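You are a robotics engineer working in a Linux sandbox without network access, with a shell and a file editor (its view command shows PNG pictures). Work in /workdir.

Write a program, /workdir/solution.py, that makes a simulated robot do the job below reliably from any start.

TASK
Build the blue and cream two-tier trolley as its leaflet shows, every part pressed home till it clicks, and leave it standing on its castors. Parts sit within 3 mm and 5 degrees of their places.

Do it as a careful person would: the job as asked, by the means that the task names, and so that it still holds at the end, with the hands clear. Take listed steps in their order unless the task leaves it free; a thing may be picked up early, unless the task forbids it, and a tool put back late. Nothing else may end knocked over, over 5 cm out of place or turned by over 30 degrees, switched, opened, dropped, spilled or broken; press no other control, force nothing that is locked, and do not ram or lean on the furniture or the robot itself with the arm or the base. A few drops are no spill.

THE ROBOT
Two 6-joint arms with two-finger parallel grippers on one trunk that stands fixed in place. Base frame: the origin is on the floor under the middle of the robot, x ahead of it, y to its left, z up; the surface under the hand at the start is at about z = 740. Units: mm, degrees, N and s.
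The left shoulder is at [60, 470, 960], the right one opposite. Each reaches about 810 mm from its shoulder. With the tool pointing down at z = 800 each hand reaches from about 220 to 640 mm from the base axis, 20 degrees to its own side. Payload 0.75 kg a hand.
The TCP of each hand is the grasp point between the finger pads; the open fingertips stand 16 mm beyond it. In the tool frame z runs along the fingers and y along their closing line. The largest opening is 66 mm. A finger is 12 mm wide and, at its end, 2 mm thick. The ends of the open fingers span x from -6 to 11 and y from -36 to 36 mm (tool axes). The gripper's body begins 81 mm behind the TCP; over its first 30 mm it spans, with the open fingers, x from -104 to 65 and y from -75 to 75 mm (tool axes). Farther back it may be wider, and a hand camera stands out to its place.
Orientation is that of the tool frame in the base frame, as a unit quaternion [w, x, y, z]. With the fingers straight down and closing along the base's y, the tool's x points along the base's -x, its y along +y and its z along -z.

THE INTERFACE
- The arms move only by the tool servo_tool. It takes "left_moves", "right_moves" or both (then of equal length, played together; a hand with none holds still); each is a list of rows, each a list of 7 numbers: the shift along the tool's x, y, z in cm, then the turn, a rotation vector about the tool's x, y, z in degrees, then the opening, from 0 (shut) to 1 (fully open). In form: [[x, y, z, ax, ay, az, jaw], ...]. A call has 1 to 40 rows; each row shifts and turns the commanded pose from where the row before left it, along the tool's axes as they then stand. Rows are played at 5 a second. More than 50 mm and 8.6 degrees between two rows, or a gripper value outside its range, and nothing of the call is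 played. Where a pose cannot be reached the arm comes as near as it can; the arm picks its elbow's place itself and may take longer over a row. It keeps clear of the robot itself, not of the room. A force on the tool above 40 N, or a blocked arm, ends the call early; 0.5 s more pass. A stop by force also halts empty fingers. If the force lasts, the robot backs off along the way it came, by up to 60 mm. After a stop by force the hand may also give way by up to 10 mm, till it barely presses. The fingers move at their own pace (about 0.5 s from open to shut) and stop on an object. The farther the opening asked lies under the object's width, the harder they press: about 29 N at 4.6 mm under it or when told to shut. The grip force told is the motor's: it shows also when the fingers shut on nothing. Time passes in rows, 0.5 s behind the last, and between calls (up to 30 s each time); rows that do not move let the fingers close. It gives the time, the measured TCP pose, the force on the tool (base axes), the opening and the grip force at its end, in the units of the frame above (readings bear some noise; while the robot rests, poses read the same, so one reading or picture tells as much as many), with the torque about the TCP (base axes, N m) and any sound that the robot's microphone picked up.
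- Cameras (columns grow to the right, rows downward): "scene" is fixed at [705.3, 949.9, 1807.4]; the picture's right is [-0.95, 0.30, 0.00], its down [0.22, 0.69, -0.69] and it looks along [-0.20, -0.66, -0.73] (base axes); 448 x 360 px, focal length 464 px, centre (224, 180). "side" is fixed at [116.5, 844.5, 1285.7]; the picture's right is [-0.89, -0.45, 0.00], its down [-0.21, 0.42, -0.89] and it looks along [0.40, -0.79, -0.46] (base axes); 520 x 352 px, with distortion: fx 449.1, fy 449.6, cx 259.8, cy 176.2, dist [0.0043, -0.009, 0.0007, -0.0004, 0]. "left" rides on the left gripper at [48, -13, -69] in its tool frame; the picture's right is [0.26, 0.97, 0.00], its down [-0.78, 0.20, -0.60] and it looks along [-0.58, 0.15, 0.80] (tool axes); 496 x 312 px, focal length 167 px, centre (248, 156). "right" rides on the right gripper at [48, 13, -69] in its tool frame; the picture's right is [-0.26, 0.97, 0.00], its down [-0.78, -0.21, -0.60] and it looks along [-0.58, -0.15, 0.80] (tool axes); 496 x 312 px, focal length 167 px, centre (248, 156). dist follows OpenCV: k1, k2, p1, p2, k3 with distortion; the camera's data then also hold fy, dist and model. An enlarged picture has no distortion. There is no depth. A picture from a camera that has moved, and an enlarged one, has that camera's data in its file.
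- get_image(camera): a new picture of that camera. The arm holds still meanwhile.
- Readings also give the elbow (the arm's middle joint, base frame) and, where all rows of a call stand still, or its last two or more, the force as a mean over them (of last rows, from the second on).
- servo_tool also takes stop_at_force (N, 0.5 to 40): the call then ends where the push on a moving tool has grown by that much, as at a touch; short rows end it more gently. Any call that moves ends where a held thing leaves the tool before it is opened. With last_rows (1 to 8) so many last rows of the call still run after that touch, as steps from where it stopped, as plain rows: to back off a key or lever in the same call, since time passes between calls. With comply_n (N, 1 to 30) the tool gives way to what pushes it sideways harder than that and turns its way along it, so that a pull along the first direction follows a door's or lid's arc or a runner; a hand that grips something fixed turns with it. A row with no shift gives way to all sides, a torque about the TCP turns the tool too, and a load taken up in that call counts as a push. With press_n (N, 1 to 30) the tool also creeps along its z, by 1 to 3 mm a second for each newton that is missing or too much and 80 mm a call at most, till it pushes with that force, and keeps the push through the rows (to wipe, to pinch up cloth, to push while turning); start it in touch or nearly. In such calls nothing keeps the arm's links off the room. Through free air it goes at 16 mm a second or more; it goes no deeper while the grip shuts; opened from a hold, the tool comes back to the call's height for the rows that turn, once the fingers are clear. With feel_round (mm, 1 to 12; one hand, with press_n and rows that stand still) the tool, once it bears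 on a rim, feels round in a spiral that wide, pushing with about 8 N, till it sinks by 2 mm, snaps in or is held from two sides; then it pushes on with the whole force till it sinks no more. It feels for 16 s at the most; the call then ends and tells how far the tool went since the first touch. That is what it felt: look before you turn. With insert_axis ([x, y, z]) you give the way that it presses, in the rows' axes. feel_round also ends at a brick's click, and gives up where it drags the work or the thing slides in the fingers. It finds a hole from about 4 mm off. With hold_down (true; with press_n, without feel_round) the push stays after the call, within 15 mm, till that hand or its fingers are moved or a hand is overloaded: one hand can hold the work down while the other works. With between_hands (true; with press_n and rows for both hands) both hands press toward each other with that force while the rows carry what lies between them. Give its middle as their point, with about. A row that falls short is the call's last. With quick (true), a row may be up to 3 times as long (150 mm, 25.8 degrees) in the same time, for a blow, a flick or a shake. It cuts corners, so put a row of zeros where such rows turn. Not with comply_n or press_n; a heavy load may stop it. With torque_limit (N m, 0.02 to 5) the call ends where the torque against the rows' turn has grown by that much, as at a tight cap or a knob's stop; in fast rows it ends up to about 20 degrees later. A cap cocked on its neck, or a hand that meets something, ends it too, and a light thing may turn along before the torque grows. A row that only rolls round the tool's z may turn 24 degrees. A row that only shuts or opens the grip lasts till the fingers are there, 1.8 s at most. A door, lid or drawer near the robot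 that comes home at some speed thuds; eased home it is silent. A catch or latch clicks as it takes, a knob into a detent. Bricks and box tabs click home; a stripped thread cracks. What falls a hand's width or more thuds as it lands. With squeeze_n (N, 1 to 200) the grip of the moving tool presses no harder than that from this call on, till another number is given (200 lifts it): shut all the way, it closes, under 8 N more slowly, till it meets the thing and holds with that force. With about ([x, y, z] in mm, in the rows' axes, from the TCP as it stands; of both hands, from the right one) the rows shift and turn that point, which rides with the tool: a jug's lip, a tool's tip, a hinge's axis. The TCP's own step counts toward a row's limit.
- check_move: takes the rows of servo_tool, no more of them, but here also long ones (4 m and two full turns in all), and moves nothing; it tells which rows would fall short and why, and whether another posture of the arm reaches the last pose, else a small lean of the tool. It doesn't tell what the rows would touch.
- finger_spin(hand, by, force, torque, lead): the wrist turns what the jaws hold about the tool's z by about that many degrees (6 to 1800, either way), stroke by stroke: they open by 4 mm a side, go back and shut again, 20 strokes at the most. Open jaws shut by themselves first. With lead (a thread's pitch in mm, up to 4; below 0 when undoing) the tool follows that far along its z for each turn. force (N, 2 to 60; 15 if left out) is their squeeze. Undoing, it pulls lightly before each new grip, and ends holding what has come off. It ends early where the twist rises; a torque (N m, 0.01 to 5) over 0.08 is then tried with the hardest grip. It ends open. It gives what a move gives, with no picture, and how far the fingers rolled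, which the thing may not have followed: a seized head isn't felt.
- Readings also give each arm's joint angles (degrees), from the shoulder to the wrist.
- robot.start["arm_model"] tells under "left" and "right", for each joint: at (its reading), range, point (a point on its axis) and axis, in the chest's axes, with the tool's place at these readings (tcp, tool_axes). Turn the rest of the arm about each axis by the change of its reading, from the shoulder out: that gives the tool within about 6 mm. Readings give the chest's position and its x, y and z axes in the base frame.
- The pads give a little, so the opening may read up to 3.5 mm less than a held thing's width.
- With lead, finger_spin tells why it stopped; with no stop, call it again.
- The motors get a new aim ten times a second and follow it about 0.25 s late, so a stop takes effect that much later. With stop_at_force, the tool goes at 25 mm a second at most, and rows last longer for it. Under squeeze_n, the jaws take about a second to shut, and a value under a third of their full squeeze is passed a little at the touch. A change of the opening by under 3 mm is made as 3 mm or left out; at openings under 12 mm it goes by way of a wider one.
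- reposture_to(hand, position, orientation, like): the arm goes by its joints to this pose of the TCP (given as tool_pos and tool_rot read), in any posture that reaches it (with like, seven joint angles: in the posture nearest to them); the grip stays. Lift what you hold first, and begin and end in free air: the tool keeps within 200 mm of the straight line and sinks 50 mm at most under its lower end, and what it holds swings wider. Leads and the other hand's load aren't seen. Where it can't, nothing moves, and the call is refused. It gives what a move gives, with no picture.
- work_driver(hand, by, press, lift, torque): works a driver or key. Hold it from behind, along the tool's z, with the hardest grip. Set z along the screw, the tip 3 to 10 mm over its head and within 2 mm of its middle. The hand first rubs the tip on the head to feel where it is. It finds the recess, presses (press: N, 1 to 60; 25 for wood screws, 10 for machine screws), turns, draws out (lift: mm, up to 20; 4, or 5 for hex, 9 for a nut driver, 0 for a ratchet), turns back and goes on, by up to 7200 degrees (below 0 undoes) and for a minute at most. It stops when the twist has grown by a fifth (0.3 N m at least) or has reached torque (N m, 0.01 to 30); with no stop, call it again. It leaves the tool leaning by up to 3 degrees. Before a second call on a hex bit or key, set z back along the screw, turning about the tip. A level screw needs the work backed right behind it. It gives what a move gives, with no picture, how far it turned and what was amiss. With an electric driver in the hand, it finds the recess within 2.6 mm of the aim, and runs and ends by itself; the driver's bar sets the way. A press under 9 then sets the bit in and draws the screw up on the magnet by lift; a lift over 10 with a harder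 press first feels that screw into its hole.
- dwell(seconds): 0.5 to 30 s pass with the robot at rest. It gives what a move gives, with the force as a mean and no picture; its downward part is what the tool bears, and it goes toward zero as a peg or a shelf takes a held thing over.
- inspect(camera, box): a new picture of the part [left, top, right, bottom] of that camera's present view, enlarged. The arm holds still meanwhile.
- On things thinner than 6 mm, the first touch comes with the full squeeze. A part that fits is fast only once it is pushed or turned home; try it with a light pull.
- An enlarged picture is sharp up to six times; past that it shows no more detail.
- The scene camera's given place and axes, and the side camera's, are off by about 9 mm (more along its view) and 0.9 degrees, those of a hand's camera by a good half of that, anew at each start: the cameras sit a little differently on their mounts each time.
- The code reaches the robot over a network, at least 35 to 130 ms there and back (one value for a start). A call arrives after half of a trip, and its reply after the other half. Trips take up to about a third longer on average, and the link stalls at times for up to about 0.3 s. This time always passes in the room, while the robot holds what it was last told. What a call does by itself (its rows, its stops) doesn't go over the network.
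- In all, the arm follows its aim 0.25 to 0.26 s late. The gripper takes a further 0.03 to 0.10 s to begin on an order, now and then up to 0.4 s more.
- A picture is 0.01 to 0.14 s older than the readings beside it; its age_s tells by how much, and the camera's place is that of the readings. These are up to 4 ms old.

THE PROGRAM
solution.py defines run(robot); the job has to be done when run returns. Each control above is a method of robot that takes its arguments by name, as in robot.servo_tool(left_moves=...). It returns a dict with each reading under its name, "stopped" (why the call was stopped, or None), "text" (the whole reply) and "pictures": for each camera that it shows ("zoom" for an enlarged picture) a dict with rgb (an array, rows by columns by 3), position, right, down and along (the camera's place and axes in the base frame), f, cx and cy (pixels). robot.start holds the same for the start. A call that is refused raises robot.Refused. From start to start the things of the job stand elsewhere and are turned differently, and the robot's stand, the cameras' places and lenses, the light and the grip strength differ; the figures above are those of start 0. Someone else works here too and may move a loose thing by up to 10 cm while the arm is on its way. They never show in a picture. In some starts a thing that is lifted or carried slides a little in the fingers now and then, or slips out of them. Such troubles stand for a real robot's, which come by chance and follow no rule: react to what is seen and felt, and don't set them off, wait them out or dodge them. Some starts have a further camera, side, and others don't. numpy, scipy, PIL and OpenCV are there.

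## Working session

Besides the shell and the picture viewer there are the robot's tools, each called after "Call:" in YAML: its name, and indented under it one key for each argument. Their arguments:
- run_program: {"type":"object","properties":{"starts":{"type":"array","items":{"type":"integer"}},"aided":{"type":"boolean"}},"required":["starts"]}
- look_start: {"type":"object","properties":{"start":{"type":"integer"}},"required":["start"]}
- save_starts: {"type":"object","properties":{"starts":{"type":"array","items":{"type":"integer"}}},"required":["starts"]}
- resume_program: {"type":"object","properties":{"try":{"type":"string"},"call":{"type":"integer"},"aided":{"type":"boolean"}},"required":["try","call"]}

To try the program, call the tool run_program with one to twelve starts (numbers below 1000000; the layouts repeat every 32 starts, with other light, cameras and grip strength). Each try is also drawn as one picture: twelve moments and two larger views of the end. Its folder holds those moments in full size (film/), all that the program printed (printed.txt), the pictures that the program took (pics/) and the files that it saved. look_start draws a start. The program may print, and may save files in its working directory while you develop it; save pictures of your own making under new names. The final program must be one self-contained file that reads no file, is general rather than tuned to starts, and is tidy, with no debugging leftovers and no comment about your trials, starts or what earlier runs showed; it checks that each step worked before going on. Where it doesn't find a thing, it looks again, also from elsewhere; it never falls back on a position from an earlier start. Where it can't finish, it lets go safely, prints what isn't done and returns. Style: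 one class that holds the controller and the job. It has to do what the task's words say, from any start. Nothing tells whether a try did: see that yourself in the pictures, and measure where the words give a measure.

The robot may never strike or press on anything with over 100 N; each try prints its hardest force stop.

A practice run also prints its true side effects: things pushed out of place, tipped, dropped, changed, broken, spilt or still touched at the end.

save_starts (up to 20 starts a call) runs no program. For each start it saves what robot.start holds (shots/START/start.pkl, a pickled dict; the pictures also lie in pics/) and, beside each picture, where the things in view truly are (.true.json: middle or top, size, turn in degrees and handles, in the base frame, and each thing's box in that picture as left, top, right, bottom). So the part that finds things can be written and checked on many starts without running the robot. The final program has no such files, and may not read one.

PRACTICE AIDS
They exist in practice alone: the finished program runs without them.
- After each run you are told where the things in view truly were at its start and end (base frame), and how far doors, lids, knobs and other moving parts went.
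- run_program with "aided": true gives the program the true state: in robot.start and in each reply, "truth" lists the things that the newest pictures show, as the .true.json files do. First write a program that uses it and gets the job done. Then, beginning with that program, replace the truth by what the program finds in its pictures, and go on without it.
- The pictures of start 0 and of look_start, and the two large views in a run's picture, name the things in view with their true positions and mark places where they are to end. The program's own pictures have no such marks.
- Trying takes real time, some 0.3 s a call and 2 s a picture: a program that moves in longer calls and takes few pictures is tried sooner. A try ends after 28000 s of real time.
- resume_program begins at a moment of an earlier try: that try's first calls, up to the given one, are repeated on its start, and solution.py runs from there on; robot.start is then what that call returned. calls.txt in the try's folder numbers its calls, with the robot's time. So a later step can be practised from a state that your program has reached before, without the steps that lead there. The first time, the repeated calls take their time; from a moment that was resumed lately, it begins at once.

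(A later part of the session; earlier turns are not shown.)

```bash
cd /workdir && cat src/60_survey.py
```

```text
    # ------------------------------------------------------------ calibration

    def sight_blue_tray(self):
        """The rough pose of the blue tray, which lies upside down."""
        plane = frame(about(2, 90) @ about(0, 180), [0, 0, TABLE + TRAY[2]])
        for y, hand in product((0, 150, -150), HANDS):
            view = self.look(hand, [450, y, TABLE], 380, direction=[-0.5, 0.3 * SIDE[hand], 1])
            found = None
            if view:
                _, _, stats, middles = cv2.connectedComponentsWithStats((blueness(view.rgb) > 0).astype(np.uint8))
                for blob in 1 + np.argsort(-stats[1:, 4])[:2]:
                    found = found or find_pattern(view, plane @ shift([*onto(view, plane, middles[[blob]])[0], 0]))
            self.park(hand)
            if found and len(found.points) > 50:
                return level(found.T, TABLE + TRAY[2])
        raise RuntimeError("the blue tray is not to be seen")

    def pattern_views(self, hand, tray):
        """Sightings of the tray's pattern from many postures."""
        arm, s, sightings = self.arms[hand], SIDE[hand], []
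        for yaw, tilt, roll, distance in CALIBRATION_VIEWS:
            R = pointing(s * yaw, tilt, s * roll)
            eye = tray[:3, 3] + [-30, 50 * s, 0] - distance * R @ unit([-0.15, 0, 1])
            T = frame(R, eye - R @ arm.eye[:3, 3])
            T[2, 3] = max(T[2, 3], TABLE + 130)
            q = self.inverse(hand, shift(unit(arm.shoulder - T[:3, 3]) * np.arange(0, 200, 10)[:, None]) @ T)
            q = q[(q[:, 2] > 38) & (np.abs(q[:, 4]) > 12) & (self.room(hand, q) > 25)]
            if len(q) and self.travel(hand, q[0]):
                found = find_pattern(self.picture(hand), tray)
                if found and len(found.points) > 35 and found.lead > 1.5:
                    sightings.append(found)
        self.park(hand)
        return sightings

    def calibrate(self):
        """Fits joint offsets, shoulder places and camera mounts to views of the blue tray."""
        for _ in range(3):
            tray = self.sight_blue_tray()
            self.solids["blue"] = tray_box(tray)
            self.solids["leaflet"] = box(shift([tray[0, 3] + 200, 0, TABLE]), [200, 2000, 700])
            sightings = {hand: self.pattern_views(hand, tray) for hand in HANDS}
            if min(map(len, sightings.values())) < 7:
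                continue

            def model(x, hand):
                x = x[3:21] if hand == "left" else x[21:]
                return x[:6], shift(self.arms[hand].shoulder) @ twist(x[6:12]), camera_mount(hand) @ twist(x[12:])

            def moved(x):
                return tray @ shift([*x[:2], 0]) @ turn(2, x[2])

            def misses(x):
                result = []
                for hand in HANDS:
                    offsets, base, eye = model(x, hand)
                    by_arm = base @ chain(np.array([f.view.q for f in sightings[hand]]) + offsets)[2]
                    by_sight = moved(x) @ np.array([inv(f.T) @ f.view.T for f in sightings[hand]]) @ inv(eye)
                    miss = inv(by_sight) @ by_arm
                    result.append(np.c_[miss[:, :3, 3], 4 * rotvec(miss[:, :3, :3])])
                return np.concatenate(result)

            prior = np.repeat([0.08, 0.08, 1.0, 0.04, 0.6, 0.08], 3)
            x = fit(lambda x: misses(x).ravel(), np.zeros(39), np.r_[0, 0, 0, prior, prior],
                    (200, 50, 10, 4, 2, 1.5, 1.5))
            if (np.abs(misses(x)).max(1) < 1.5).mean() > 0.8:
                for hand, arm in self.arms.items():
                    arm.offsets, arm.base, arm.eye = model(x, hand)
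                    self.balance(hand, sightings[hand])
                self.note("cal", [len(s) for s in sightings.values()], np.sqrt((misses(x) ** 2).mean(0)), np.abs(misses(x)).max(), moved(x)[:3, 3])
                self.set_tray("blue", moved(x))
                return [found.view for hand in HANDS for found in sightings[hand]]
        raise RuntimeError("the arms could not be calibrated")

    def balance(self, hand, sightings):
        """Takes a camera's colour cast from the blue tray, and brings the sightings' views up to date."""
        arm, colours = self.arms[hand], []
        for found in sightings:
            beside = place(found.T, flat(found.points + PITCH / 2)[np.abs(found.points).max(1) < 60])
            u, v = np.clip(project(found.view, beside).astype(int), 0, IMAGE_SIZE - 1).T
            colours.append(found.view.rgb[v, u])
        colour = np.median(np.vstack(colours), 0)
        arm.gain = (TRAY_BLUE * colour[1] / colour).astype(np.float32)
        for view in (found.view for found in sightings):
            view.rgb, view.T = view.rgb * arm.gain, self.forward(hand, view.q) @ arm.eye

    def set_tray(self, name, T):
        self.trays[name] = T
        self.solids[name] = tray_box(T)
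        if name == "blue":
            for corner in self.fitted["castor"]:
                self.solids[f"castor {corner}"] = box(T @ shift(SOCKETS[corner] - Z * 18), [44, 44, 35])
            for corner in self.fitted["tube"]:
                self.solids[f"tube {corner}"] = box(T @ shift(SOCKETS[corner] + Z * 105), [16, 16, 182])

    def note(self, *what):
        pass

    # ------------------------------------------------------------ the table from above

    def layers(self, views, plane, extent, hide=()):
        """The views laid on a plane at 2 mm a pixel; nan where one doesn't show the plane well."""
        u, v = np.meshgrid(*(np.arange(-e, e, 2.0) for e in extent))
        points, result = place(plane, np.stack([u, v, 0 * u], -1)), []
        for view in views:
            marked = Record(**{**vars(view), "rgb": np.dstack([view.rgb, self.covered(view, hide)]).astype(np.float32)})
            image, seen = rectify(marked, plane, extent, 0.5)
            sight = view.T[:3, 3] - points
            seen &= (image[..., 3] == 0) & (sight @ plane[:3, 2] > 0.55 * norm(sight))
            result.append(np.where(seen[..., None], image[..., :3], np.float32(np.nan)))
        return np.array(result), points

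    def chart(self, views, height, hide=()):
        """The table from above, sharp at a height: the median of the views, and each pixel's place."""
        layers, points = self.layers(views, shift([500, 0, TABLE + height]), (300, 760), hide)
        count = np.isfinite(layers[..., 0]).sum(0)
        median = np.take_along_axis(np.sort(layers, 0), (np.maximum(count, 1) - 1)[None, ..., None] // 2, 0)[0]
        return Record(rgb=np.nan_to_num(median), points=points, count=count)

    def scan(self, again=0):
        """Pictures of the whole table from above; each time again from other places."""
        views = []
        for hand in HANDS:
            self.open(hand)
            for x, y in ((340, 100), (340, 380), (560, 450), (600, 200)):
                target = np.array([x, y * SIDE[hand], TABLE]) + min(again, 1) * self.random.normal(size=3) * [40, 60, 0]
                views.append(self.look(hand, target, 300, ignore=self.solids))
            self.park(hand)
        return [view for view in views if view]

    def open(self, hand):
        if self.width(hand) < OPENING - 6:
            self.grip(hand, OPENING)

    def find_leaflet(self, views):
        """Puts the leaflet, which stands behind the blue tray, among the solids."""
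        chart, tray = self.chart(views, 0, ["blue"]), self.trays["blue"][:3, 3]
        red, green, _ = hues(chart.rgb, 0.5)
        paper = ((np.abs(red) < 0.1) & (np.abs(green) < 0.16) & (chart.count > 0)).astype(np.uint8)
        paper = cv2.morphologyEx(paper, cv2.MORPH_OPEN, np.ones((9, 4))) > 0
        paper &= (chart.points[..., 0] > tray[0]) & (np.abs(chart.points[..., 1] - tray[1]) < 160)
        rows = np.flatnonzero(paper.any(1))
        if len(rows) < 40:
            return
        x, y, _ = chart.points[rows, paper.argmax(1)[rows]].T
        a, b = fit(lambda p: x - np.median(x) - p[0] - p[1] * (y - tray[1]) / 100, [0, 0], [0, 0], (30, 10, 5, 3, 3))
        foot = frame(about(2, -np.degrees(np.arctan(b / 100))), [np.median(x) + a - 2, tray[1], TABLE])
        along = np.arange(-350, 350, 2.0)
        u, v = ((place(foot, np.c_[0 * along + 10, along, 0 * along]) - chart.points[0, 0])[:, :2] / 2).astype(int).T
        wood = np.convolve(red[np.clip(v, 0, len(red) - 1), np.clip(u, 0, red.shape[1] - 1)] > 0.13, np.ones(7), "same") > 6
        low, high = along[wood & (along < -100)].max(initial=-350), along[wood & (along > 100)].min(initial=350)
        foot = foot @ shift(Y * (low + high) / 2)

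        def blur(lean):
            face = foot @ turn(1, lean - 90) @ shift(X * 90)
            light = self.layers(views, face, (70, 140))[0].sum(-1)
            light = light[np.isfinite(light).mean((1, 2)) > 0.1]
            light /= np.nanmedian(light, (1, 2), keepdims=True)
            return np.nanmean(np.abs(light[:, None] - light))

        lean = min(range(4, 36, 2), key=blur) - 2
        self.solids["leaflet"] = box(foot @ turn(1, lean) @ shift([100, 0, 150]), [200, high - low, 380])
        self.note("leaflet", foot[:3, 3], heading(foot[:3, 0]), high - low, lean)

    def find_blocks(self, views):
        """Puts the wooden blocks among the solids; each shows a row of four holes."""
        for name, (pitch, size) in BLOCKS.items():
            chart = self.chart(views, size[2])
            red, _, light = hues(chart.rgb, 1.2)
            dark = 1 - light / cv2.morphologyEx(light, cv2.MORPH_CLOSE, np.ones((11, 11)))
            dark *= cv2.erode((red > 0.12).astype(np.uint8), np.ones((9, 9)))
            dark = np.minimum(dark, 0.3)

            def holes(yaw):
                spots = sum(bar(4, 4, yaw, 60, (k * pitch / 2, 0)) for k in (-1.5, -0.5, 0.5, 1.5))
                ground = bar(size[0] / 2 - 4, size[1] / 2 - 4, yaw, 60)
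                return spots / spots.sum() - 2 * ground / ground.sum()

            score, yaw = best_turns(dark, holes, range(0, 180, 3))
            at = np.unravel_index(score.argmax(), score.shape)
            self.note(name, score[at], chart.points[at], yaw[at])
            if score[at] > 0.06:
                self.solids[name] = box(frame(about(2, yaw[at]), chart.points[at] - Z * size[2] / 2), size)

    def find_tubes(self, views, height):
        """Poses of the tubes that lie at a height; z points away from the robot."""
        chart = self.chart(views, height, ["blue", "cream", "leaflet"])
        cream = (creamness(chart.rgb) + 1) / 2 * (chart.count > 0)

        def tube(yaw):
            core = bar(TUBE_LENGTH / 2, 5, yaw, 54)
            rim = bar(TUBE_LENGTH / 2 + 12, 15, yaw, 54) - bar(TUBE_LENGTH / 2 + 2, 8, yaw, 54)
            return core / core.sum() - 1.5 * rim / rim.sum()

        score, yaw = best_turns(cream.astype(np.float32), tube, range(-90, 90, 2))
        tubes = []
        while score.max() > 0.45:
            at = np.unravel_index(score.argmax(), score.shape)
            T = frame(about(2, yaw[at]) @ about(1, 90), chart.points[at]) @ shift(-MIDDLE["tube"])
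            self.note("tube", score[at], chart.points[at], yaw[at])
            score[box_distance(part_box("tube", T @ shift(-Z * 60)), chart.points) < 8] = 0
            score[box_distance(part_box("tube", T @ shift(Z * 60)), chart.points) < 8] = 0
            tubes.append(T)
        return tubes

    def find_cream_tray(self, views):
        """Looks for the cream tray on the table. True if it was found."""
        chart = self.chart(views, 10, ["blue", "leaflet"])
        cream = cv2.blur(creamness(chart.rgb) * (chart.count > 0), (70, 70))
        for _ in range(3):
            point = chart.points[np.unravel_index(cream.argmax(), cream.shape)]
            if self.locate_tray("cream", shift([*point[:2], TABLE]), self.nearer(point)):
                return True
            cream[norm(chart.points - point) < 150] = -1
        return False

    def find_blue_things(self, views):
        """Lists the small blue things on the table, with a guess at their kind."""
        for name in [name for name, part in self.parts.items() if part.kind != "tube"]:
            self.forget(name)
        chart = self.chart(views, 10, ["blue", "cream", "leaflet"])
        blue = cv2.morphologyEx((blueness(chart.rgb) > 0).astype(np.uint8), cv2.MORPH_OPEN, np.ones((3, 3)))
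        count, labels = cv2.connectedComponents(blue)
        for blob in (labels == label for label in range(1, count)):
            area, light = 4 * blob.sum(), np.median(chart.rgb[blob][:, 1])
            if 100 < area < 5000:
                self.register("castor" if area > 6.5 * light else "cap", chart.points[blob].mean(0))
                self.note("thing", chart.points[blob].mean(0), area, light)

    def find_table(self, views):
        """Finds the table's front and left edges, and keeps places well within them."""
        chart = self.chart(views, 0)
        wood = cv2.morphologyEx((hues(chart.rgb, 1)[0] > 0.13).astype(np.uint8), cv2.MORPH_OPEN, np.ones((7, 7)))
        x, y = chart.points[0, :, 0], chart.points[:, 0, 1]
        front = np.median(x[wood[np.abs(y) < 300].argmax(1)])
        left = np.median(y[::-1][wood[::-1, (x > front + 10) & (x < front + 200)].argmax(0)])
        self.spots = flat(grid(np.arange(front + 35, 620, 10), np.arange(-400, left - 40, 10)).T, TABLE)
        self.note("table", front, left)

    def register(self, kind, point, T=None):
        """Puts a loose part on the list and among the solids."""
        name = next(name for name in (f"part {i}" for i in range(999)) if name not in self.parts)
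        self.parts[name] = Record(kind=kind, point=point, T=T, views=[])
        size = [44, 44, 104] if kind == "castor" else [24, 24, 40]
        self.solids[name] = box(shift([*point[:2], TABLE]), size) if T is None else part_box(kind, T)
        return name

    def forget(self, name):
        del self.parts[name], self.solids[name]

    def survey(self):
        views = self.calibrate() + self.scan()
        self.find_leaflet(views)
        self.find_blocks(views)
        self.find_blue_things(views)
        self.find_cream_tray(views)
        self.park("right")
        self.list_tubes(views)
        self.find_table(views)

    def list_tubes(self, views):
        tubes = self.find_tubes(views, TUBE_REST_HEIGHT)[:4]
        for T in tubes:
            self.register("tube", place(T, MIDDLE["tube"]), T)
        middle = np.mean([place(T, MIDDLE["tube"]) for T in tubes], 0)
        rest = frame(about(2, np.median([heading(T[:3, 2]) for T in tubes])), [*middle[:2], TABLE])
        self.solids["rest"] = box(rest, [150, 190, 8])
        for x in (55, -55):
            self.solids[f"rail {x}"] = box(rest @ shift(X * x), [13, 184, 48])

    def nearer(self, point):
        """The hand whose shoulder is nearer to a point."""
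        return min(HANDS, key=lambda hand: norm(point - self.arms[hand].shoulder))

    def locate_tray(self, name, guess, hand, views=2):
        """Measures a tray that lies level at about the guess. True if its pattern was seen."""
        floor = shift(Z * FLOOR * (guess[2, 2] > 0))
        poses, seen = [], []
        for _ in range(views + 2):
            view = self.look(hand, guess[:3, 3], 230, ignore=[name], avoid=seen)
            if view is None:
                break
            seen.append(view)
            found = find_pattern(view, guess @ floor)
            if found and len(found.points) > 35 and found.lead > 1:
                self.note("tray", name, len(found.points), found.T[:3, 3], found.T[:3, 2], heading(found.T[:3, 0]))
                guess = level(found.T, guess[2, 3])
                poses.append(guess)
            if len(poses) == views:
                break
        if poses:
            self.set_tray(name, between(poses[0], poses[-1], 2)[0])
        return bool(poses)

    # ------------------------------------------------------------ parts from close by

    def read(self, view, kind, hide=("blue",)):
        """Adds to a view what shows a part of that kind."""
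        view.evidence = creamness(view.rgb) if kind == "tube" else partness(view.rgb)
        view.covered = self.covered(view, hide)
        view.edges = edge_points(view.evidence, view.covered)
        return view

    def examine(self, name, hand):
        """Looks closely at a castor or cap. Its new name on the list, or None if nothing is there."""
        point = self.parts[name].point
        for _ in range(3):
            views = []
            for _ in range(3):
                view = self.look(hand, point, 160, size=120, avoid=views, ignore=[name])
                views += [self.read(view, "castor")] if view else []
            self.forget(name)
            if not views:
                return None
            score, T, kind = max(((*match_part(views, kind, point, TABLE), kind) for kind in RESTS), key=lambda m: m[0])
            if score < 100:
                return None
            T = fit_outline(views, T, kind, [0.03] * 3 + [0.1] * 3)
            point, good = place(T, MIDDLE[kind]), agreement(views, T, kind) > 0.55
            self.note("examine", kind, score, agreement(views, T, kind), point, T[:3, 2], T[:3, 1])
            name = self.register(kind, point, T if good else None)
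            if good:
                return name
        self.forget(name)
        return None

    def find(self, kind, hand):
        """The name of a castor or cap, as near to that hand as there is one, freshly measured."""
        def distance(name):
            return norm(self.parts[name].point - self.arms[hand].shoulder)

        for again in range(4):
            while names := [name for name, part in self.parts.items()
                            if part.kind == kind or again and part.T is None]:
                name = min(names, key=distance)
                looker = hand if distance(name) < 680 else self.nearer(self.parts[name].point)
                self.park(OTHER[looker])
                name = self.examine(name, looker)
                if name and self.parts[name].kind == kind:
                    return name
            self.find_blue_things(self.scan(again))
        raise RuntimeError(f"no further {kind} is to be found")
```

```bash
cd /workdir && cat src/70_handle.py src/90_run.py
```

```text
    # ------------------------------------------------------------ taking and leaving

    def holds(self, hand):
        hold = self.arms[hand].hold
        return hold is not None and HOLDS[hold][1] < self.width(hand) < HOLDS[hold][2]

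    def expect(self, condition, trouble):
        if not condition:
            raise RuntimeError(trouble)

    def carry(self, hand, posture):
        self.expect(self.travel(hand, posture) and self.holds(hand), f"the {hand} hand lost its load or met something")

    def close_in(self, ways, hold):
        """Takes the hands down the planned ways and shuts them."""
        for way in ways:
            self.expect(self.settle(way.hand, way.poses[-1], PAD, 0.6), "the fingers met something")
        self.grip([way.hand for way in ways], 0)
        for way in ways:
            self.arms[way.hand].hold = hold
        self.note("took", hold, [self.width(way.hand) for way in ways])
        self.expect(all(self.holds(way.hand) for way in ways), f"the fingers missed the {hold}")

    def let_go(self, hands, back=45):
        """Opens the fingers of a hand, or of both, a little and draws them back."""
        hands = [hands] if hands in HANDS else hands
        self.grip(hands, HOLDS[self.arms[hands[0]].hold][0])
        for hand in hands:
            self.arms[hand].hold, self.arms[hand].load = None, np.zeros((0, 4))
        self.glide({hand: self.pose(hand) @ shift(-Z * back) for hand in hands})

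    def plan_grasp(self, hand, name, hold, extra=0):
        poses, cost, inside = grasps(hold, self.parts[name].T)
        way = self.plan(hand, approach(poses), cost + extra, opening=HOLDS[hold][0], ignore=[name, "arm"])
        if way:
            way.hold, way.inside = hold, inside[way.index]
        return way

    def note_grip(self, way):
        """Notes how the part lies in the fingers, which have centred it between them."""
        arm, miss = self.arms[way.hand], inv(self.pose(way.hand)) @ way.poses[-1]
        arm.inside = frame(about(1, rotvec(miss[:3, :3])[1]), miss[:3, 3] * [1, 0, 1]) @ way.inside

    def load_spheres(self, hand):
        arm = self.arms[hand]
        spheres = {"wheel": [[0, 0, 0, 39]], "stem": [[5, 0, 28, 28]], "hood": [[5, 0, 28, 28]], "cap": [[0, 0, 12, 14]],
                   "tube": [[0, 0, z, 11] for z in range(6, 180, 14)]}[arm.hold]
        arm.load = np.c_[place(arm.inside, np.array(spheres)[:, :3]), np.array(spheres)[:, 3]]

    def take(self, name, way):
        """Picks up a part by a planned way, if a last look shows it where it was."""
        hand, arm, part = way.hand, self.arms[way.hand], self.parts[name]
        self.park(OTHER[hand])
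        self.grip(hand, HOLDS[way.hold][0])
        self.expect(self.travel(hand, way.q[0]), "the arm met something")
        view = self.read(self.picture(hand, part.point, 90), part.kind)
        self.note("last look", agreement([view], part.T, part.kind), way.cost, way.q[-1])
        self.expect(agreement([view], part.T, part.kind) > 0.3, f"the {part.kind} has moved")
        self.close_in([way], way.hold)
        self.note_grip(way)
        self.forget(name)
        self.expect(self.glide({hand: shift(Z * 55) @ self.pose(hand)}) and self.holds(hand), "the part slipped out")
        self.load_spheres(hand)

    def hand_over(self, giver, hold, grips, extra, turns):
        """Passes a part to the other hand.

        The grips are tool poses in the part's axes, each with an extra cost; turns are ways to hold the part out.
        """
        taker, arm = OTHER[giver], self.arms[giver]
        x, y, index = grid((330, 380, 430), (-80, 0, 80), range(len(turns)))
        meetings = frame(turns[index.astype(int)], np.c_[x, y, 0 * x + TABLE + 170])
        cost = (self.effort(taker, approach(meetings[:, None] @ grips, (90, 0))) + extra).min(1) + np.abs(y) / 20
        self.park(taker)
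        way = self.plan(giver, meetings[:, None] @ inv(arm.inside), cost, margin=15, ignore=["arm"])
        self.expect(way, "the hands can't meet")
        self.note("meet", meetings[way.index][:3, 3], meetings[way.index][:3, 2], way.cost, way.q[-1])
        self.carry(giver, way.q[0])
        self.grip(taker, HOLDS[hold][0])
        way = self.plan(taker, approach(self.pose(giver) @ arm.inside @ grips, (90, 0)), extra, ignore=["arm"])
        self.expect(way and self.travel(taker, way.q[0]), "the hands can't meet")
        self.note("taker", way.cost, way.q[-1])
        way.inside = inv(grips[way.index])
        self.settle(taker, self.pose(giver) @ arm.inside @ grips[way.index] @ shift(-Z * 30), PAD, 1.5)
        way.poses[-1] = self.pose(giver) @ arm.inside @ grips[way.index]
        self.close_in([way], hold)
        way.poses[-1] = self.pose(giver) @ arm.inside @ grips[way.index]
        self.note("handed", (inv(self.pose(taker)) @ way.poses[-1])[:3, 3], rotvec((inv(self.pose(taker)) @ way.poses[-1])[:3, :3]))
        self.note_grip(way)
        self.let_go(giver, 80)
        self.load_spheres(taker)
        self.expect(self.holds(taker), "the part slipped out")

    def clearance(self, points, ignore=()):
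        """How far points on the table are from the nearest solid."""
        return np.min([box_distance(solid, points + Z * up) for name, solid in self.solids.items()
                       for up in (3, 20, 50) if name not in ignore], 0)

    def lay_down(self, hand, taker):
        """Lays the castor or cap that a hand holds on a free place where the taker can get it well."""
        arm, shoulder = self.arms[hand], self.arms[taker].shoulder
        kind, hold = ("cap", "cap") if arm.hold == "cap" else ("castor", "stem")
        spots = self.spots[norm(self.spots - arm.shoulder) < 720]
        worth = (np.minimum(self.clearance(spots), 70) - np.maximum(norm(spots - shoulder) - 540, 0) / 3
                 - np.maximum(norm(spots - arm.shoulder) - 560, 0) / 5 - norm(spots - self.pose(hand)[:3, 3]) / 30)
        spot, yaw = grid(np.argsort(-worth)[:120:3], range(0, 360, 20))
        base = frame(about(2, yaw), spots[spot.astype(int)])
        ends = place(base, [[-25, 0, 0], [22, 0, 0]])
        cost = 3 * np.maximum(30 - self.clearance(ends.reshape(-1, 3)).reshape(-1, 2).min(1), 0) - worth[spot.astype(int)]
        again = base[:, None] @ fingers(40 if kind == "cap" else -31, np.array([0, 180]), [-15 * (kind != "cap"), 0, 6])
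        q = self.inverse(taker, again.reshape(-1, 4, 4), self.home(taker))
        free = self.room(taker, q, HOLDS[hold][0], np.zeros((0, 4)), ["arm", "table"]) > 6
        cost += np.minimum(np.where(free, strain(q), np.inf).reshape(-1, 2).min(1), 100)
        if arm.hold == "wheel":
            pitch = np.arange(-45, 46, 15)
            path = np.array([[-30, 0, 70], [-30, 0, 41], [-10, 0, 30], [7, 0, 20], [15, 0, 17.3]])
            moves, extra = shift(path) @ turn(1, pitch)[:, None], pitch ** 2 / 80
        else:
            R = np.array({"stem": [about(1, 59), about(1, 75)], "cap": [about(1, 90), about(1, 75)],
                          "hood": [about(2, 90) @ about(0, 45), about(2, -90) @ about(0, -45)]}[arm.hold])
            T = frame(R) @ shift(-MIDDLE[kind])
            lowest = place(T, np.vstack(SHAPES[kind]))[..., 2].min(1)
            moves, extra = shift((np.array([50, 15, 1.5]) - lowest[:, None])[..., None] * Z) @ T[:, None], np.array([0, 5])
        ways = (base[:, None, None] @ moves @ inv(arm.inside)).reshape(-1, *moves.shape[1:])
        way = self.plan(hand, ways, (cost[:, None] + extra).ravel(), opening=HOLDS[arm.hold][0], load=np.zeros((0, 4)))
        self.expect(way, "there is no free place on the table")
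        point = base[way.index // len(extra), :3, 3]
        self.note("lay", point, yaw[way.index // len(extra)], way.cost, way.q[-1])
        self.carry(hand, way.q[0])
        self.settle(hand, way.poses[1], tolerance=1.5)
        self.follow({hand: np.concatenate([between(a, b, 3) for a, b in zip(way.poses[1:], way.poses[2:])])})
        self.let_go(hand)
        self.register(kind, point + Z * 10)

    def shift_part(self, name, taker):
        """Moves a part, with whichever hand can, to where the taker can get it well."""
        part = self.parts[name]
        holds = ["cap"] if part.kind == "cap" else ["wheel"] * int(abs(part.T[2, 1]) < 0.6) + ["stem"] * int(slope(part.T) < 40)
        ways = [way for way in (self.plan_grasp(hand, name, hold, 30 * (hold == "stem")) for hand in HANDS for hold in holds) if way]
        self.expect(ways, f"a {part.kind} can't be reached")
        way = min(ways, key=lambda way: way.cost)
        self.take(name, way)
        self.lay_down(way.hand, taker)

    def push(self, hand, T, point, steps=PUSHES):
        """Presses ever harder down on a point of the tool, which is to end at T. True if something clicked."""
        arm, snaps, q = self.arms[hand], self.snaps, self.joints(hand)
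        self.swing(hand, q)
        load = torques(q + arm.offsets, point, -Z)
        sense, goal = np.clip(load / 0.08, -1, 1), place(T, point)
        aim = goal
        for force, *lean in steps:
            posture = self.inverse(hand, frame(rot([*lean, 0]) @ T[:3, :3], aim) @ shift(-point))
            if np.isnan(posture).any() or arm.command is None:
                break
            self.play({hand: [command_for(posture, sense, force * load)]})
            miss = place(self.pose(hand), point) - goal
            aim = aim - 0.6 * miss * [1, 1, 0]
            self.note("push", force, lean, miss, self.reading[hand + "_ft_force"])
            if self.snaps > snaps or miss[2] < -7 or norm(miss[:2]) > 10:
                break
        self.swing(hand, self.joints(hand))
        return self.snaps > snaps

    def recheck(self, name, hand, move=False):
        """Measures a tray again from where the hand is; from elsewhere, if that shows too little."""
        tray = self.trays[name]
        floor = shift(Z * FLOOR * (tray[2, 2] > 0))
        found = not move and find_pattern(self.picture(hand), tray @ floor)
        moved = found and norm(place(found.T @ inv(floor), SOCKETS) - place(tray, SOCKETS)).max()
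        self.note("recheck", name, found and (len(found.points), found.lead), moved)
        if found and len(found.points) > 25 and (moved < 8 or found.lead > 2.5):
            self.set_tray(name, level(found.T, tray[2, 3]))
        else:
            looker = hand if move else OTHER[hand]
            self.expect(self.locate_tray(name, tray, looker, 1), f"the {name} tray is not to be seen")
            self.park(looker)

    # ------------------------------------------------------------ the castors

    def socket(self, tray, corner, top):
        """The mouth of a socket, on the rim's side or on the underside."""
        return place(self.trays[tray], SOCKETS[corner] + Z * TRAY[2] * top)

    def hook_ways(self, hand, mouth, depth, yaws):
        """For each yaw, the poses of a part on its way into a socket, from above it to home."""
        toward = unit((self.arms[hand].shoulder - mouth) * [1, 1, 0])
        along, up, lean, _ = np.r_[[[-4, 40, 16, 0]], HOOK, [[0, -depth, 0, 0]]].T
        moves = frame(rot(np.outer(lean, np.cross(Z, toward))), mouth + np.outer(along, toward) + np.outer(up, Z))
        return moves @ turn(2, yaws)[:, None]

    def insert(self, hand, kind, tray, corner, yaws):
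        """Hooks the leaning part's low edge into a socket that faces up, rights the part and presses it home."""
        arm, top = self.arms[hand], self.trays[tray][2, 2] > 0
        mouth, tip = self.socket(tray, corner, top), arm.inside[:3, 3]
        ways = self.hook_ways(hand, mouth, SEAT[kind], yaws) @ inv(arm.inside)
        way = self.plan(hand, ways[:, [0, 1, 8, -1]], opening=HOLDS[arm.hold][0], load=np.zeros((0, 4)), margin=-2)
        self.expect(way, f"a {kind}'s socket can't be reached")
        self.note("insert", corner, yaws[way.index], way.cost, way.q[-1])
        self.carry(hand, way.q[0])
        for attempt in range(3):
            if attempt:
                self.recheck(tray, hand)
            now = self.socket(tray, corner, top)
            poses = shift(now - mouth) @ ways[way.index]
            self.expect(self.settle(hand, poses[1], tip, 1) and self.holds(hand), f"the {kind} met something")
            snaps = self.snaps
            self.follow({hand: poses[2:-1]}, np.outer(HOOK[1:, 3], -Z), tip)
            gone = place(self.pose(hand), tip) - now
            self.note("hooked", gone, self.width(hand))
            if self.snaps > snaps or gone[2] < -4.5 and self.push(hand, shift(gone * [1, 1, 0]) @ poses[-1], tip):
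                return self.pose(hand) @ arm.inside
            self.swing(hand, self.joints(hand))
            self.glide({hand: shift(Z * (now[2] + 25 - place(self.pose(hand), tip)[2])) @ self.pose(hand)}, 5)
            self.glide({hand: poses[0]})
        raise RuntimeError(f"a {kind} didn't click")

    def fetch_castor(self, hand):
        """Picks up a castor by its stem, with the wheel hanging down."""
        for _ in range(4):
            name = self.find("castor", hand)
            T = self.parts[name].T
            way = 20 < slope(T) < 42 and T[2, 0] < -0.7 and self.plan_grasp(hand, name, "stem")
            if way and way.cost < 70:
                return self.take(name, way)
            self.shift_part(name, hand)
        raise RuntimeError("no castor could be taken by its stem")

    def fit_castor(self, corner):
        """One hand holds a castor out by its stem; the other takes it across the hood and presses it in."""
        mouth = self.socket("blue", corner, False)
        hand, outward = self.nearer(mouth), heading(mouth - place(self.trays["blue"], SOCKETS[corner] * X))
        self.fetch_castor(OTHER[hand])
        yaw, tilt = grid(SIDE[hand] * np.arange(30, 151, 15), (45, 59))
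        trails = np.array([outward]) if abs(outward) > 90 else np.arange(0, 360, 15)
        ends = self.hook_ways(hand, mouth, SEAT["castor"], trails)[:, [0, -1]]
        extra = self.effort(hand, ends @ HOOD_GRIPS[:, None, None]).min(1) + 60 * (1 + HOOD_GRIPS[:, 2, 2])
        self.hand_over(OTHER[hand], "hood", HOOD_GRIPS, extra, about(2, yaw) @ about(1, tilt))
        self.park(hand)
        self.recheck("blue", OTHER[hand], True)
        self.insert(hand, "castor", "blue", corner, trails)
        self.fitted["castor"].add(corner)
        self.let_go(hand)
        self.set_tray("blue", self.trays["blue"])

    # ------------------------------------------------------------ turning the tray over

    def own_solids(self):
        return [name for name in self.solids if name.split()[0] in ("blue", "castor", "tube") and name not in BLOCKS]

    def choose_site(self):
        """Where the trolley is to stand: within reach of both hands and clear of the other things."""
        x, y = grid(range(400, 561, 5), range(-160, 101, 10))
        sites = frame(about(2, 90), np.c_[x, y, 0 * x + TABLE + CASTOR_HEIGHT])
        outline = place(sites, flat(grid(np.linspace(-149, 149, 9), np.linspace(-88, 88, 5)).T, -CASTOR_HEIGHT + 5))
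        cost = x / 2 + np.abs(y) / 4
        for name, solid in self.solids.items():
            if name not in self.own_solids() and not (name in self.parts and self.parts[name].kind != "tube"):
                gap = box_distance(solid, outline).min(1)
                cost += 10 * np.maximum(32 - gap, 0) + (name not in BLOCKS) * np.maximum(100 - gap, 0) ** 2 / 250
        self.note("site", sites[cost.argmin(), :3, 3], cost.min())
        return sites[cost.argmin()]

    def move_tray(self, poses, grips):
        """Takes the tray through poses with the hands that hold it; grips are their poses in its axes."""
        self.expect(self.follow({hand: poses @ grip for hand, grip in grips.items()})
                    and all(map(self.holds, grips)), "the tray slipped or met something")

    def raise_tray(self):
        """Lifts the near castors until the tray stands on its far rim."""
        for hand in HANDS:
            self.park(hand)
        self.recheck("blue", self.nearer(self.trays["blue"][:3, 3]), True)
        tray, hinge = self.trays["blue"], shift([0, TRAY[1] / 2, TRAY[2]])
        edge = place(tray, hinge[:3, 3])
        drawn = frame(about(2, 90) @ about(0, 180), [min(500, edge[0] - 25), edge[1], TABLE])
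        bases = np.r_[[tray @ hinge], between(tray @ hinge, drawn, 15), [drawn] * 8]
        poses = bases @ turn(0, 3.0 * np.arange(len(bases))) @ inv(hinge)
        ways, paths = [], {}
        for hand in HANDS:
            axles = place(poses, [SOCKETS[0, 0] * SIDE[hand], -SOCKETS[0, 1] - AXLE[0], SEAT["castor"] - AXLE[2]])
            axles[16:, 2] -= 1.5
            pitch, flip = grid(range(-55, 1, 5), (0, 180))
            path = (frame(about(2, heading(bases[:, :3, 1])), axles) @ turn(1, pitch)[:, None]
                    @ fingers(0, flip, -10 * Z)[:, None])
            way = self.plan(hand, np.concatenate([approach(path[:, 0], (60, 25)), path[:, [8, 15, -1, 0]]], 1),
                            pitch ** 2 / 150, opening=HOLDS["wheel"][0], ignore=self.own_solids() + ["arm"])
            self.expect(way, "the tray's castors can't be reached")
            self.note("raise", pitch[way.index], way.cost, way.q[-2])
            self.grip(hand, HOLDS["wheel"][0])
            self.expect(self.travel(hand, way.q[0]), "the arm met something")
            ways.append(way)
            paths[hand] = path[way.index, 1:]
        self.close_in(ways, "wheel")
        self.expect(self.follow(paths) and all(map(self.holds, HANDS)), "the tray slipped or met something")
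        self.set_tray("blue", poses[-1])

    def set_tray_upright(self):
        """Pinches the standing tray's short walls, one hand after the other, and sets it on its castors."""
        tray, site = self.trays["blue"], self.site
        poses = between(tray, site, 28)
        outline = grid((-149, 149), (-102, 102), (-CASTOR_HEIGHT, TRAY[2])).T
        poses[:, 2, 3] += TABLE + 22 - place(poses, outline)[..., 2].min(1)
        poses = np.r_[between(tray, poses[0], 3), poses[1:], between(poses[-1], shift(-Z) @ site, 5)]
        grips = {}
        for hand in HANDS:
            if self.arms[hand].hold:
                self.let_go(hand, 60)
            y, pitch, flip = grid((-35, -45, -55), range(-15, 16, 5), (0, 180))
            options = wall_grips(0 * y + WALLS[0] * SIDE[hand], y, pitch, flip)
            ways = np.concatenate([approach(tray @ options, (70, 0)), poses[2::3] @ options[:, None]], 1)
            way = self.plan(hand, ways, np.abs(pitch) / 3, opening=HOLDS["wall"][0], ignore=self.own_solids() + ["arm"])
            self.expect(way, "the tray's walls can't be reached")
            self.note("pinch", y[way.index], pitch[way.index], way.cost, way.q[1], way.q[-1])
            way.poses = way.poses[:2]
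            self.expect(self.travel(hand, way.q[0]), "the arm met something")
            self.grip(hand, HOLDS["wall"][0])
            self.picture(hand)
            self.close_in([way], "wall")
            grips[hand] = inv(tray) @ self.pose(hand)
        self.move_tray(poses, grips)
        self.picture("left")
        self.set_tray("blue", site)
        self.let_go(HANDS)

    # ------------------------------------------------------------ the job

    def recover(self):
        """Lays down what the hands hold, draws them clear and measures the trays again."""
        for hand, arm in self.arms.items():
            if self.holds(hand):
                self.glide({hand: shift(Z * 50) @ self.pose(hand)})
            if self.holds(hand):
                self.lay_down(hand, hand)
            arm.hold, arm.load = None, np.zeros((0, 4))
            self.park(hand)
        self.locate_tray("blue", self.trays["blue"], self.nearer(self.trays["blue"][:3, 3]))

    def persist(self, step, *arguments):
        """Does a step of the job; after trouble it puts things in order and tries again."""
        for _ in range(5):
            try:
                return step(*arguments)
            except RuntimeError as trouble:
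                print(f"Trouble: {trouble}.")
                self.note("TROUBLE", trouble)
                self.recover()
        raise RuntimeError("it went wrong too often")

    def corners_from_left(self):
        return sorted(range(4), key=lambda corner: self.socket("blue", corner, False) @ [-0.3, -1, 0])

def run(robot):
    TrolleyBuilder(robot).build()
```

```bash
cd /workdir && cat devb.py tmp/off.py solution.py mk.sh rep.sh; ls runs | tail -20; ls tmp
```

```text
import sys,pickle,time,traceback,os
from main import *
np.set_printoptions(precision=2,suppress=True,linewidth=190)
class Spy:
    def __init__(s,robot): s._r=robot; s.start=robot.start; s.Refused=robot.Refused; s.calls=[]; s.truth=None; s.n=0
    def __getattr__(s,n):
        def f(**k):
            s.n+=1
            try: r=getattr(s._r,n)(**k)
            except s.Refused as e: s.owner.note('REFUSED',n,e,np.array(k.get('like',0))); raise
            if r.get('pictures'): s.truth=r.get('truth')
            if r.get('stopped'): s.owner.note('STOPPED',n,r['stopped'])
            ex=[l for l in r['text'].split('\n') if n not in('get_image','inspect') and not l.startswith(('left','right','chest','t:','truth'))]
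            if ex: s.owner.note('TEXT',ex)
            return r
        return f
class Dev(TrolleyBuilder):
    def __init__(s,robot):
        spy=Spy(robot); spy.owner=s; s.views=[]; s.tag=''; s.out=open('notes.txt','w'); s.t0=time.time()
        if robot.start['t']>0: spy.start=pickle.load(open('/workdir/shots/0/start.pkl','rb'))
        super().__init__(spy); s.reading=spy.start=robot.start
    def note(s,*a): print('[%d t%.0f v%d]'%(s.robot.n,s.reading['t'],len(s.views)),*[round(float(x),2) if isinstance(x,(float,np.floating)) else x for x in a],file=s.out,flush=True)
    def picture(s,*a,**k):
        V=super().picture(*a,**k); V.truth=s.robot.truth; V.tag=s.tag or sys._getframe(2 if sys._getframe(1).f_code.co_name=='look' else 1).f_code.co_name; V.n=s.robot.n; V.solids=dict(s.solids); s.views.append(V); return V
    def state(s): return {k:v for k,v in s.__dict__.items() if k not in('robot','reading','views','out','t0','tag')}
    def save(s):
        pickle.dump(dict(log=[Record(**{**{k:v for k,v in vars(V).items() if k not in('evidence','covered','edges')},'rgb':np.clip(V.rgb+.5,0,255).astype(np.uint8)}) for V in s.views],state=s.state(),start=s.robot.start),open('log.pkl','wb'))
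        s.note('real %.0f s cpu %.0f s'%(time.time()-s.t0,time.process_time()))
    def mark(s,name):
        pickle.dump(s.state(),open('state_%s_%d.pkl'%(name,s.robot.n),'wb')); s.note('MARK',name)
def go(robot,job,cls=Dev):
    s=cls(robot)
    try: job(s)
    except Exception: s.note(traceback.format_exc()); print(traceback.format_exc()[-600:])
    finally: s.save()
def castor_truth(L,near):
    c=min((t for t in L if t['name']=='blue castor'),key=lambda t:norm(np.array(t['centre'])-near)); p=np.array(c['centre'])
    sw=min((t for t in L if 'swivel' in t['name']),key=lambda t:norm(np.array(t['pivot'])-p)); wh=[t for t in L if t['name']==sw['name'].replace('swivel','wheel')][0]
    z=unit(sw['axis']); d=np.array(wh['pivot'])-p; z=z*np.sign(z@d); x=unit(np.cross(wh['axis'],z)); x=x*np.sign(x@d)
    R=np.c_[x,np.cross(z,x),z]; return frame(R,(p-9*z+wh['pivot']-R@[8.5,0,36.3])/2)
def load(run):
    D=pickle.load(open('/workdir/runs/'+run+'/log.pkl','rb')); s=TrolleyBuilder.__new__(TrolleyBuilder); s.__dict__.update(D['state']); s.reading=D['start']
    for V in D['log']: V.rgb=V.rgb.astype(np.float32)
    return s,D['log']
def overlay(V,T,kind,edges=True):
    im=np.clip(255*(np.clip(V.rgb,0,255)/255)**.6,0,255).astype(np.uint8).copy()
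    if edges and hasattr(V,'edges'):
        for u,v in V.edges: cv2.circle(im,(int(u),int(v)),1,(0,255,0),-1)
    for T in (T if isinstance(T,list) else [T]):
        for piece in SHAPES[kind]:
            hull=cv2.convexHull(np.round((np.clip(project(V,place(T,piece)),-4000,4000)-.5)*8).astype(np.int32)); cv2.polylines(im,[hull],True,(255,0,0),1,cv2.LINE_AA,shift=3)
    return im
def resume(s,run,n):
    import glob
    keep=dict(s.solids)
    s.__dict__.update(pickle.load(open(glob.glob('/workdir/runs/%s/state_*_%d.pkl'%(run,n))[0],'rb'))); s.robot.n=n
    for k,v in keep.items(): s.solids.setdefault(k,v)
class Loud(Dev):
    def creep(s,hand,poses,point,*a,**k):
        for T in poses:
            r=super().creep(hand,[T],point,*a,**k); s.note('  creep',place(s.pose(hand),point)-place(T,point),rotvec((inv(T)@s.pose(hand))[:3,:3]),s.arms[hand].sense.round().astype(int),s.reading[hand+'_ft_force'])
            if not r: return r
        return True
# offline planning check with an ideal fake robot
import sys; sys.path.insert(0,'/workdir')
from devb import *
class Fake(TrolleyBuilder):
    def __init__(s,run,n):
        st=pickle.load(open('/workdir/shots/0/start.pkl','rb'))
        class R: start=st
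        super().__init__(R)
        import glob
        s.__dict__.update(pickle.load(open(glob.glob('/workdir/runs/%s/state_*_%d.pkl'%(run,n))[0],'rb')))
        s.q={h:s.home(h) for h in HANDS}; s.reading={'t':0}
    def note(s,*a): print(*[round(float(x),2) if isinstance(x,(float,np.floating)) else x for x in a])
    def joints(s,h): return s.q[h]
    def width(s,h): a=s.arms[h]; return a.opening or (np.mean(HOLDS[a.hold][1:]) if a.hold else 0)
    def swing(s,h,q): s.q[h]=q; return True
    def call(s,*a,**k): return True
    def follow(s,paths,*a,**k):
        for h,P in paths.items():
            for T in P:
                q=s.inverse(h,T); s.expect(not np.isnan(q).any(),'out of reach')
                if np.abs(q-s.q[h]).max()>25: print('JUMP',h,s.q[h],q)
                s.q[h]=q
        return True
    def settle(s,h,T,*a,**k): return s.glide({h:T})
    def recheck(s,*a,**k): pass
    def picture(s,*a,**k): pass
if __name__=='__main__':
  for run,n,d in (('041_start0',348,(0,0)),('041_start13',327,(0,0)),('041_start0',348,(50,50)),('041_start0',348,(50,-150))):
    s=Fake(run,n); s.fitted['castor']={0,1,2,3}
    for k,v in s.solids.items():
        if k not in('platform','left','right'): v.T=shift([*d,0])@v.T
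    s.set_tray('blue',shift([*d,0])@s.trays['blue']); print('==',run,d,s.trays['blue'][:3,3])
    s.site=s.choose_site()
    try: s.raise_tray(); s.set_tray_upright()
    except RuntimeError as e: print('FAIL',e)
import sys; sys.path.insert(0,'/workdir')
from devb import *
def job(s):
    s.survey(); s.mark('survey')
    for c in s.corners_from_left():
        s.persist(s.fit_castor,c)
        s.mark('castor')
def run(robot): go(robot,job)
#!/bin/bash
cd /workdir && cat src/[0-9]*.py > main.py && python3 -c "import main"
#!/bin/bash
# rep.sh RUN [regex] [width]
for d in /workdir/runs/$1_start*; do echo "== $(basename $d)"; grep -E "${2:-TROUBLE|Error|real}" $d/notes.txt | cut -c1-${3:-110}; done
028_start1
028_start2
029_start0
030_start0
031_start0
032_start2
033_start13
034_start13
035_start13
036_start13
037_start0
037_start1
037_start5
038_start0
038_start1
038_start4
039_start13
040_start13
041_start0
041_start13
012_start1.png
012_start19.png
012_start4.png
012_start5.png
012_start6.png
a.png
b.png
ba.py
c.png
cal.pkl
cal.py
cal_3306_7053.pkl
calx.pkl
fit.py
fit2.py
fit3.py
fitfing.py
fitparts.py
fr.py
fr2.py
id.py
id2.py
id3.py
mos.py
off.py
poses.py
src_031
stiff.py
t1.py
t2.py
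t3.py
v.py
v1.py
v2.py
v3.py
v4.py
v5.py
v6.py
v7.py
```

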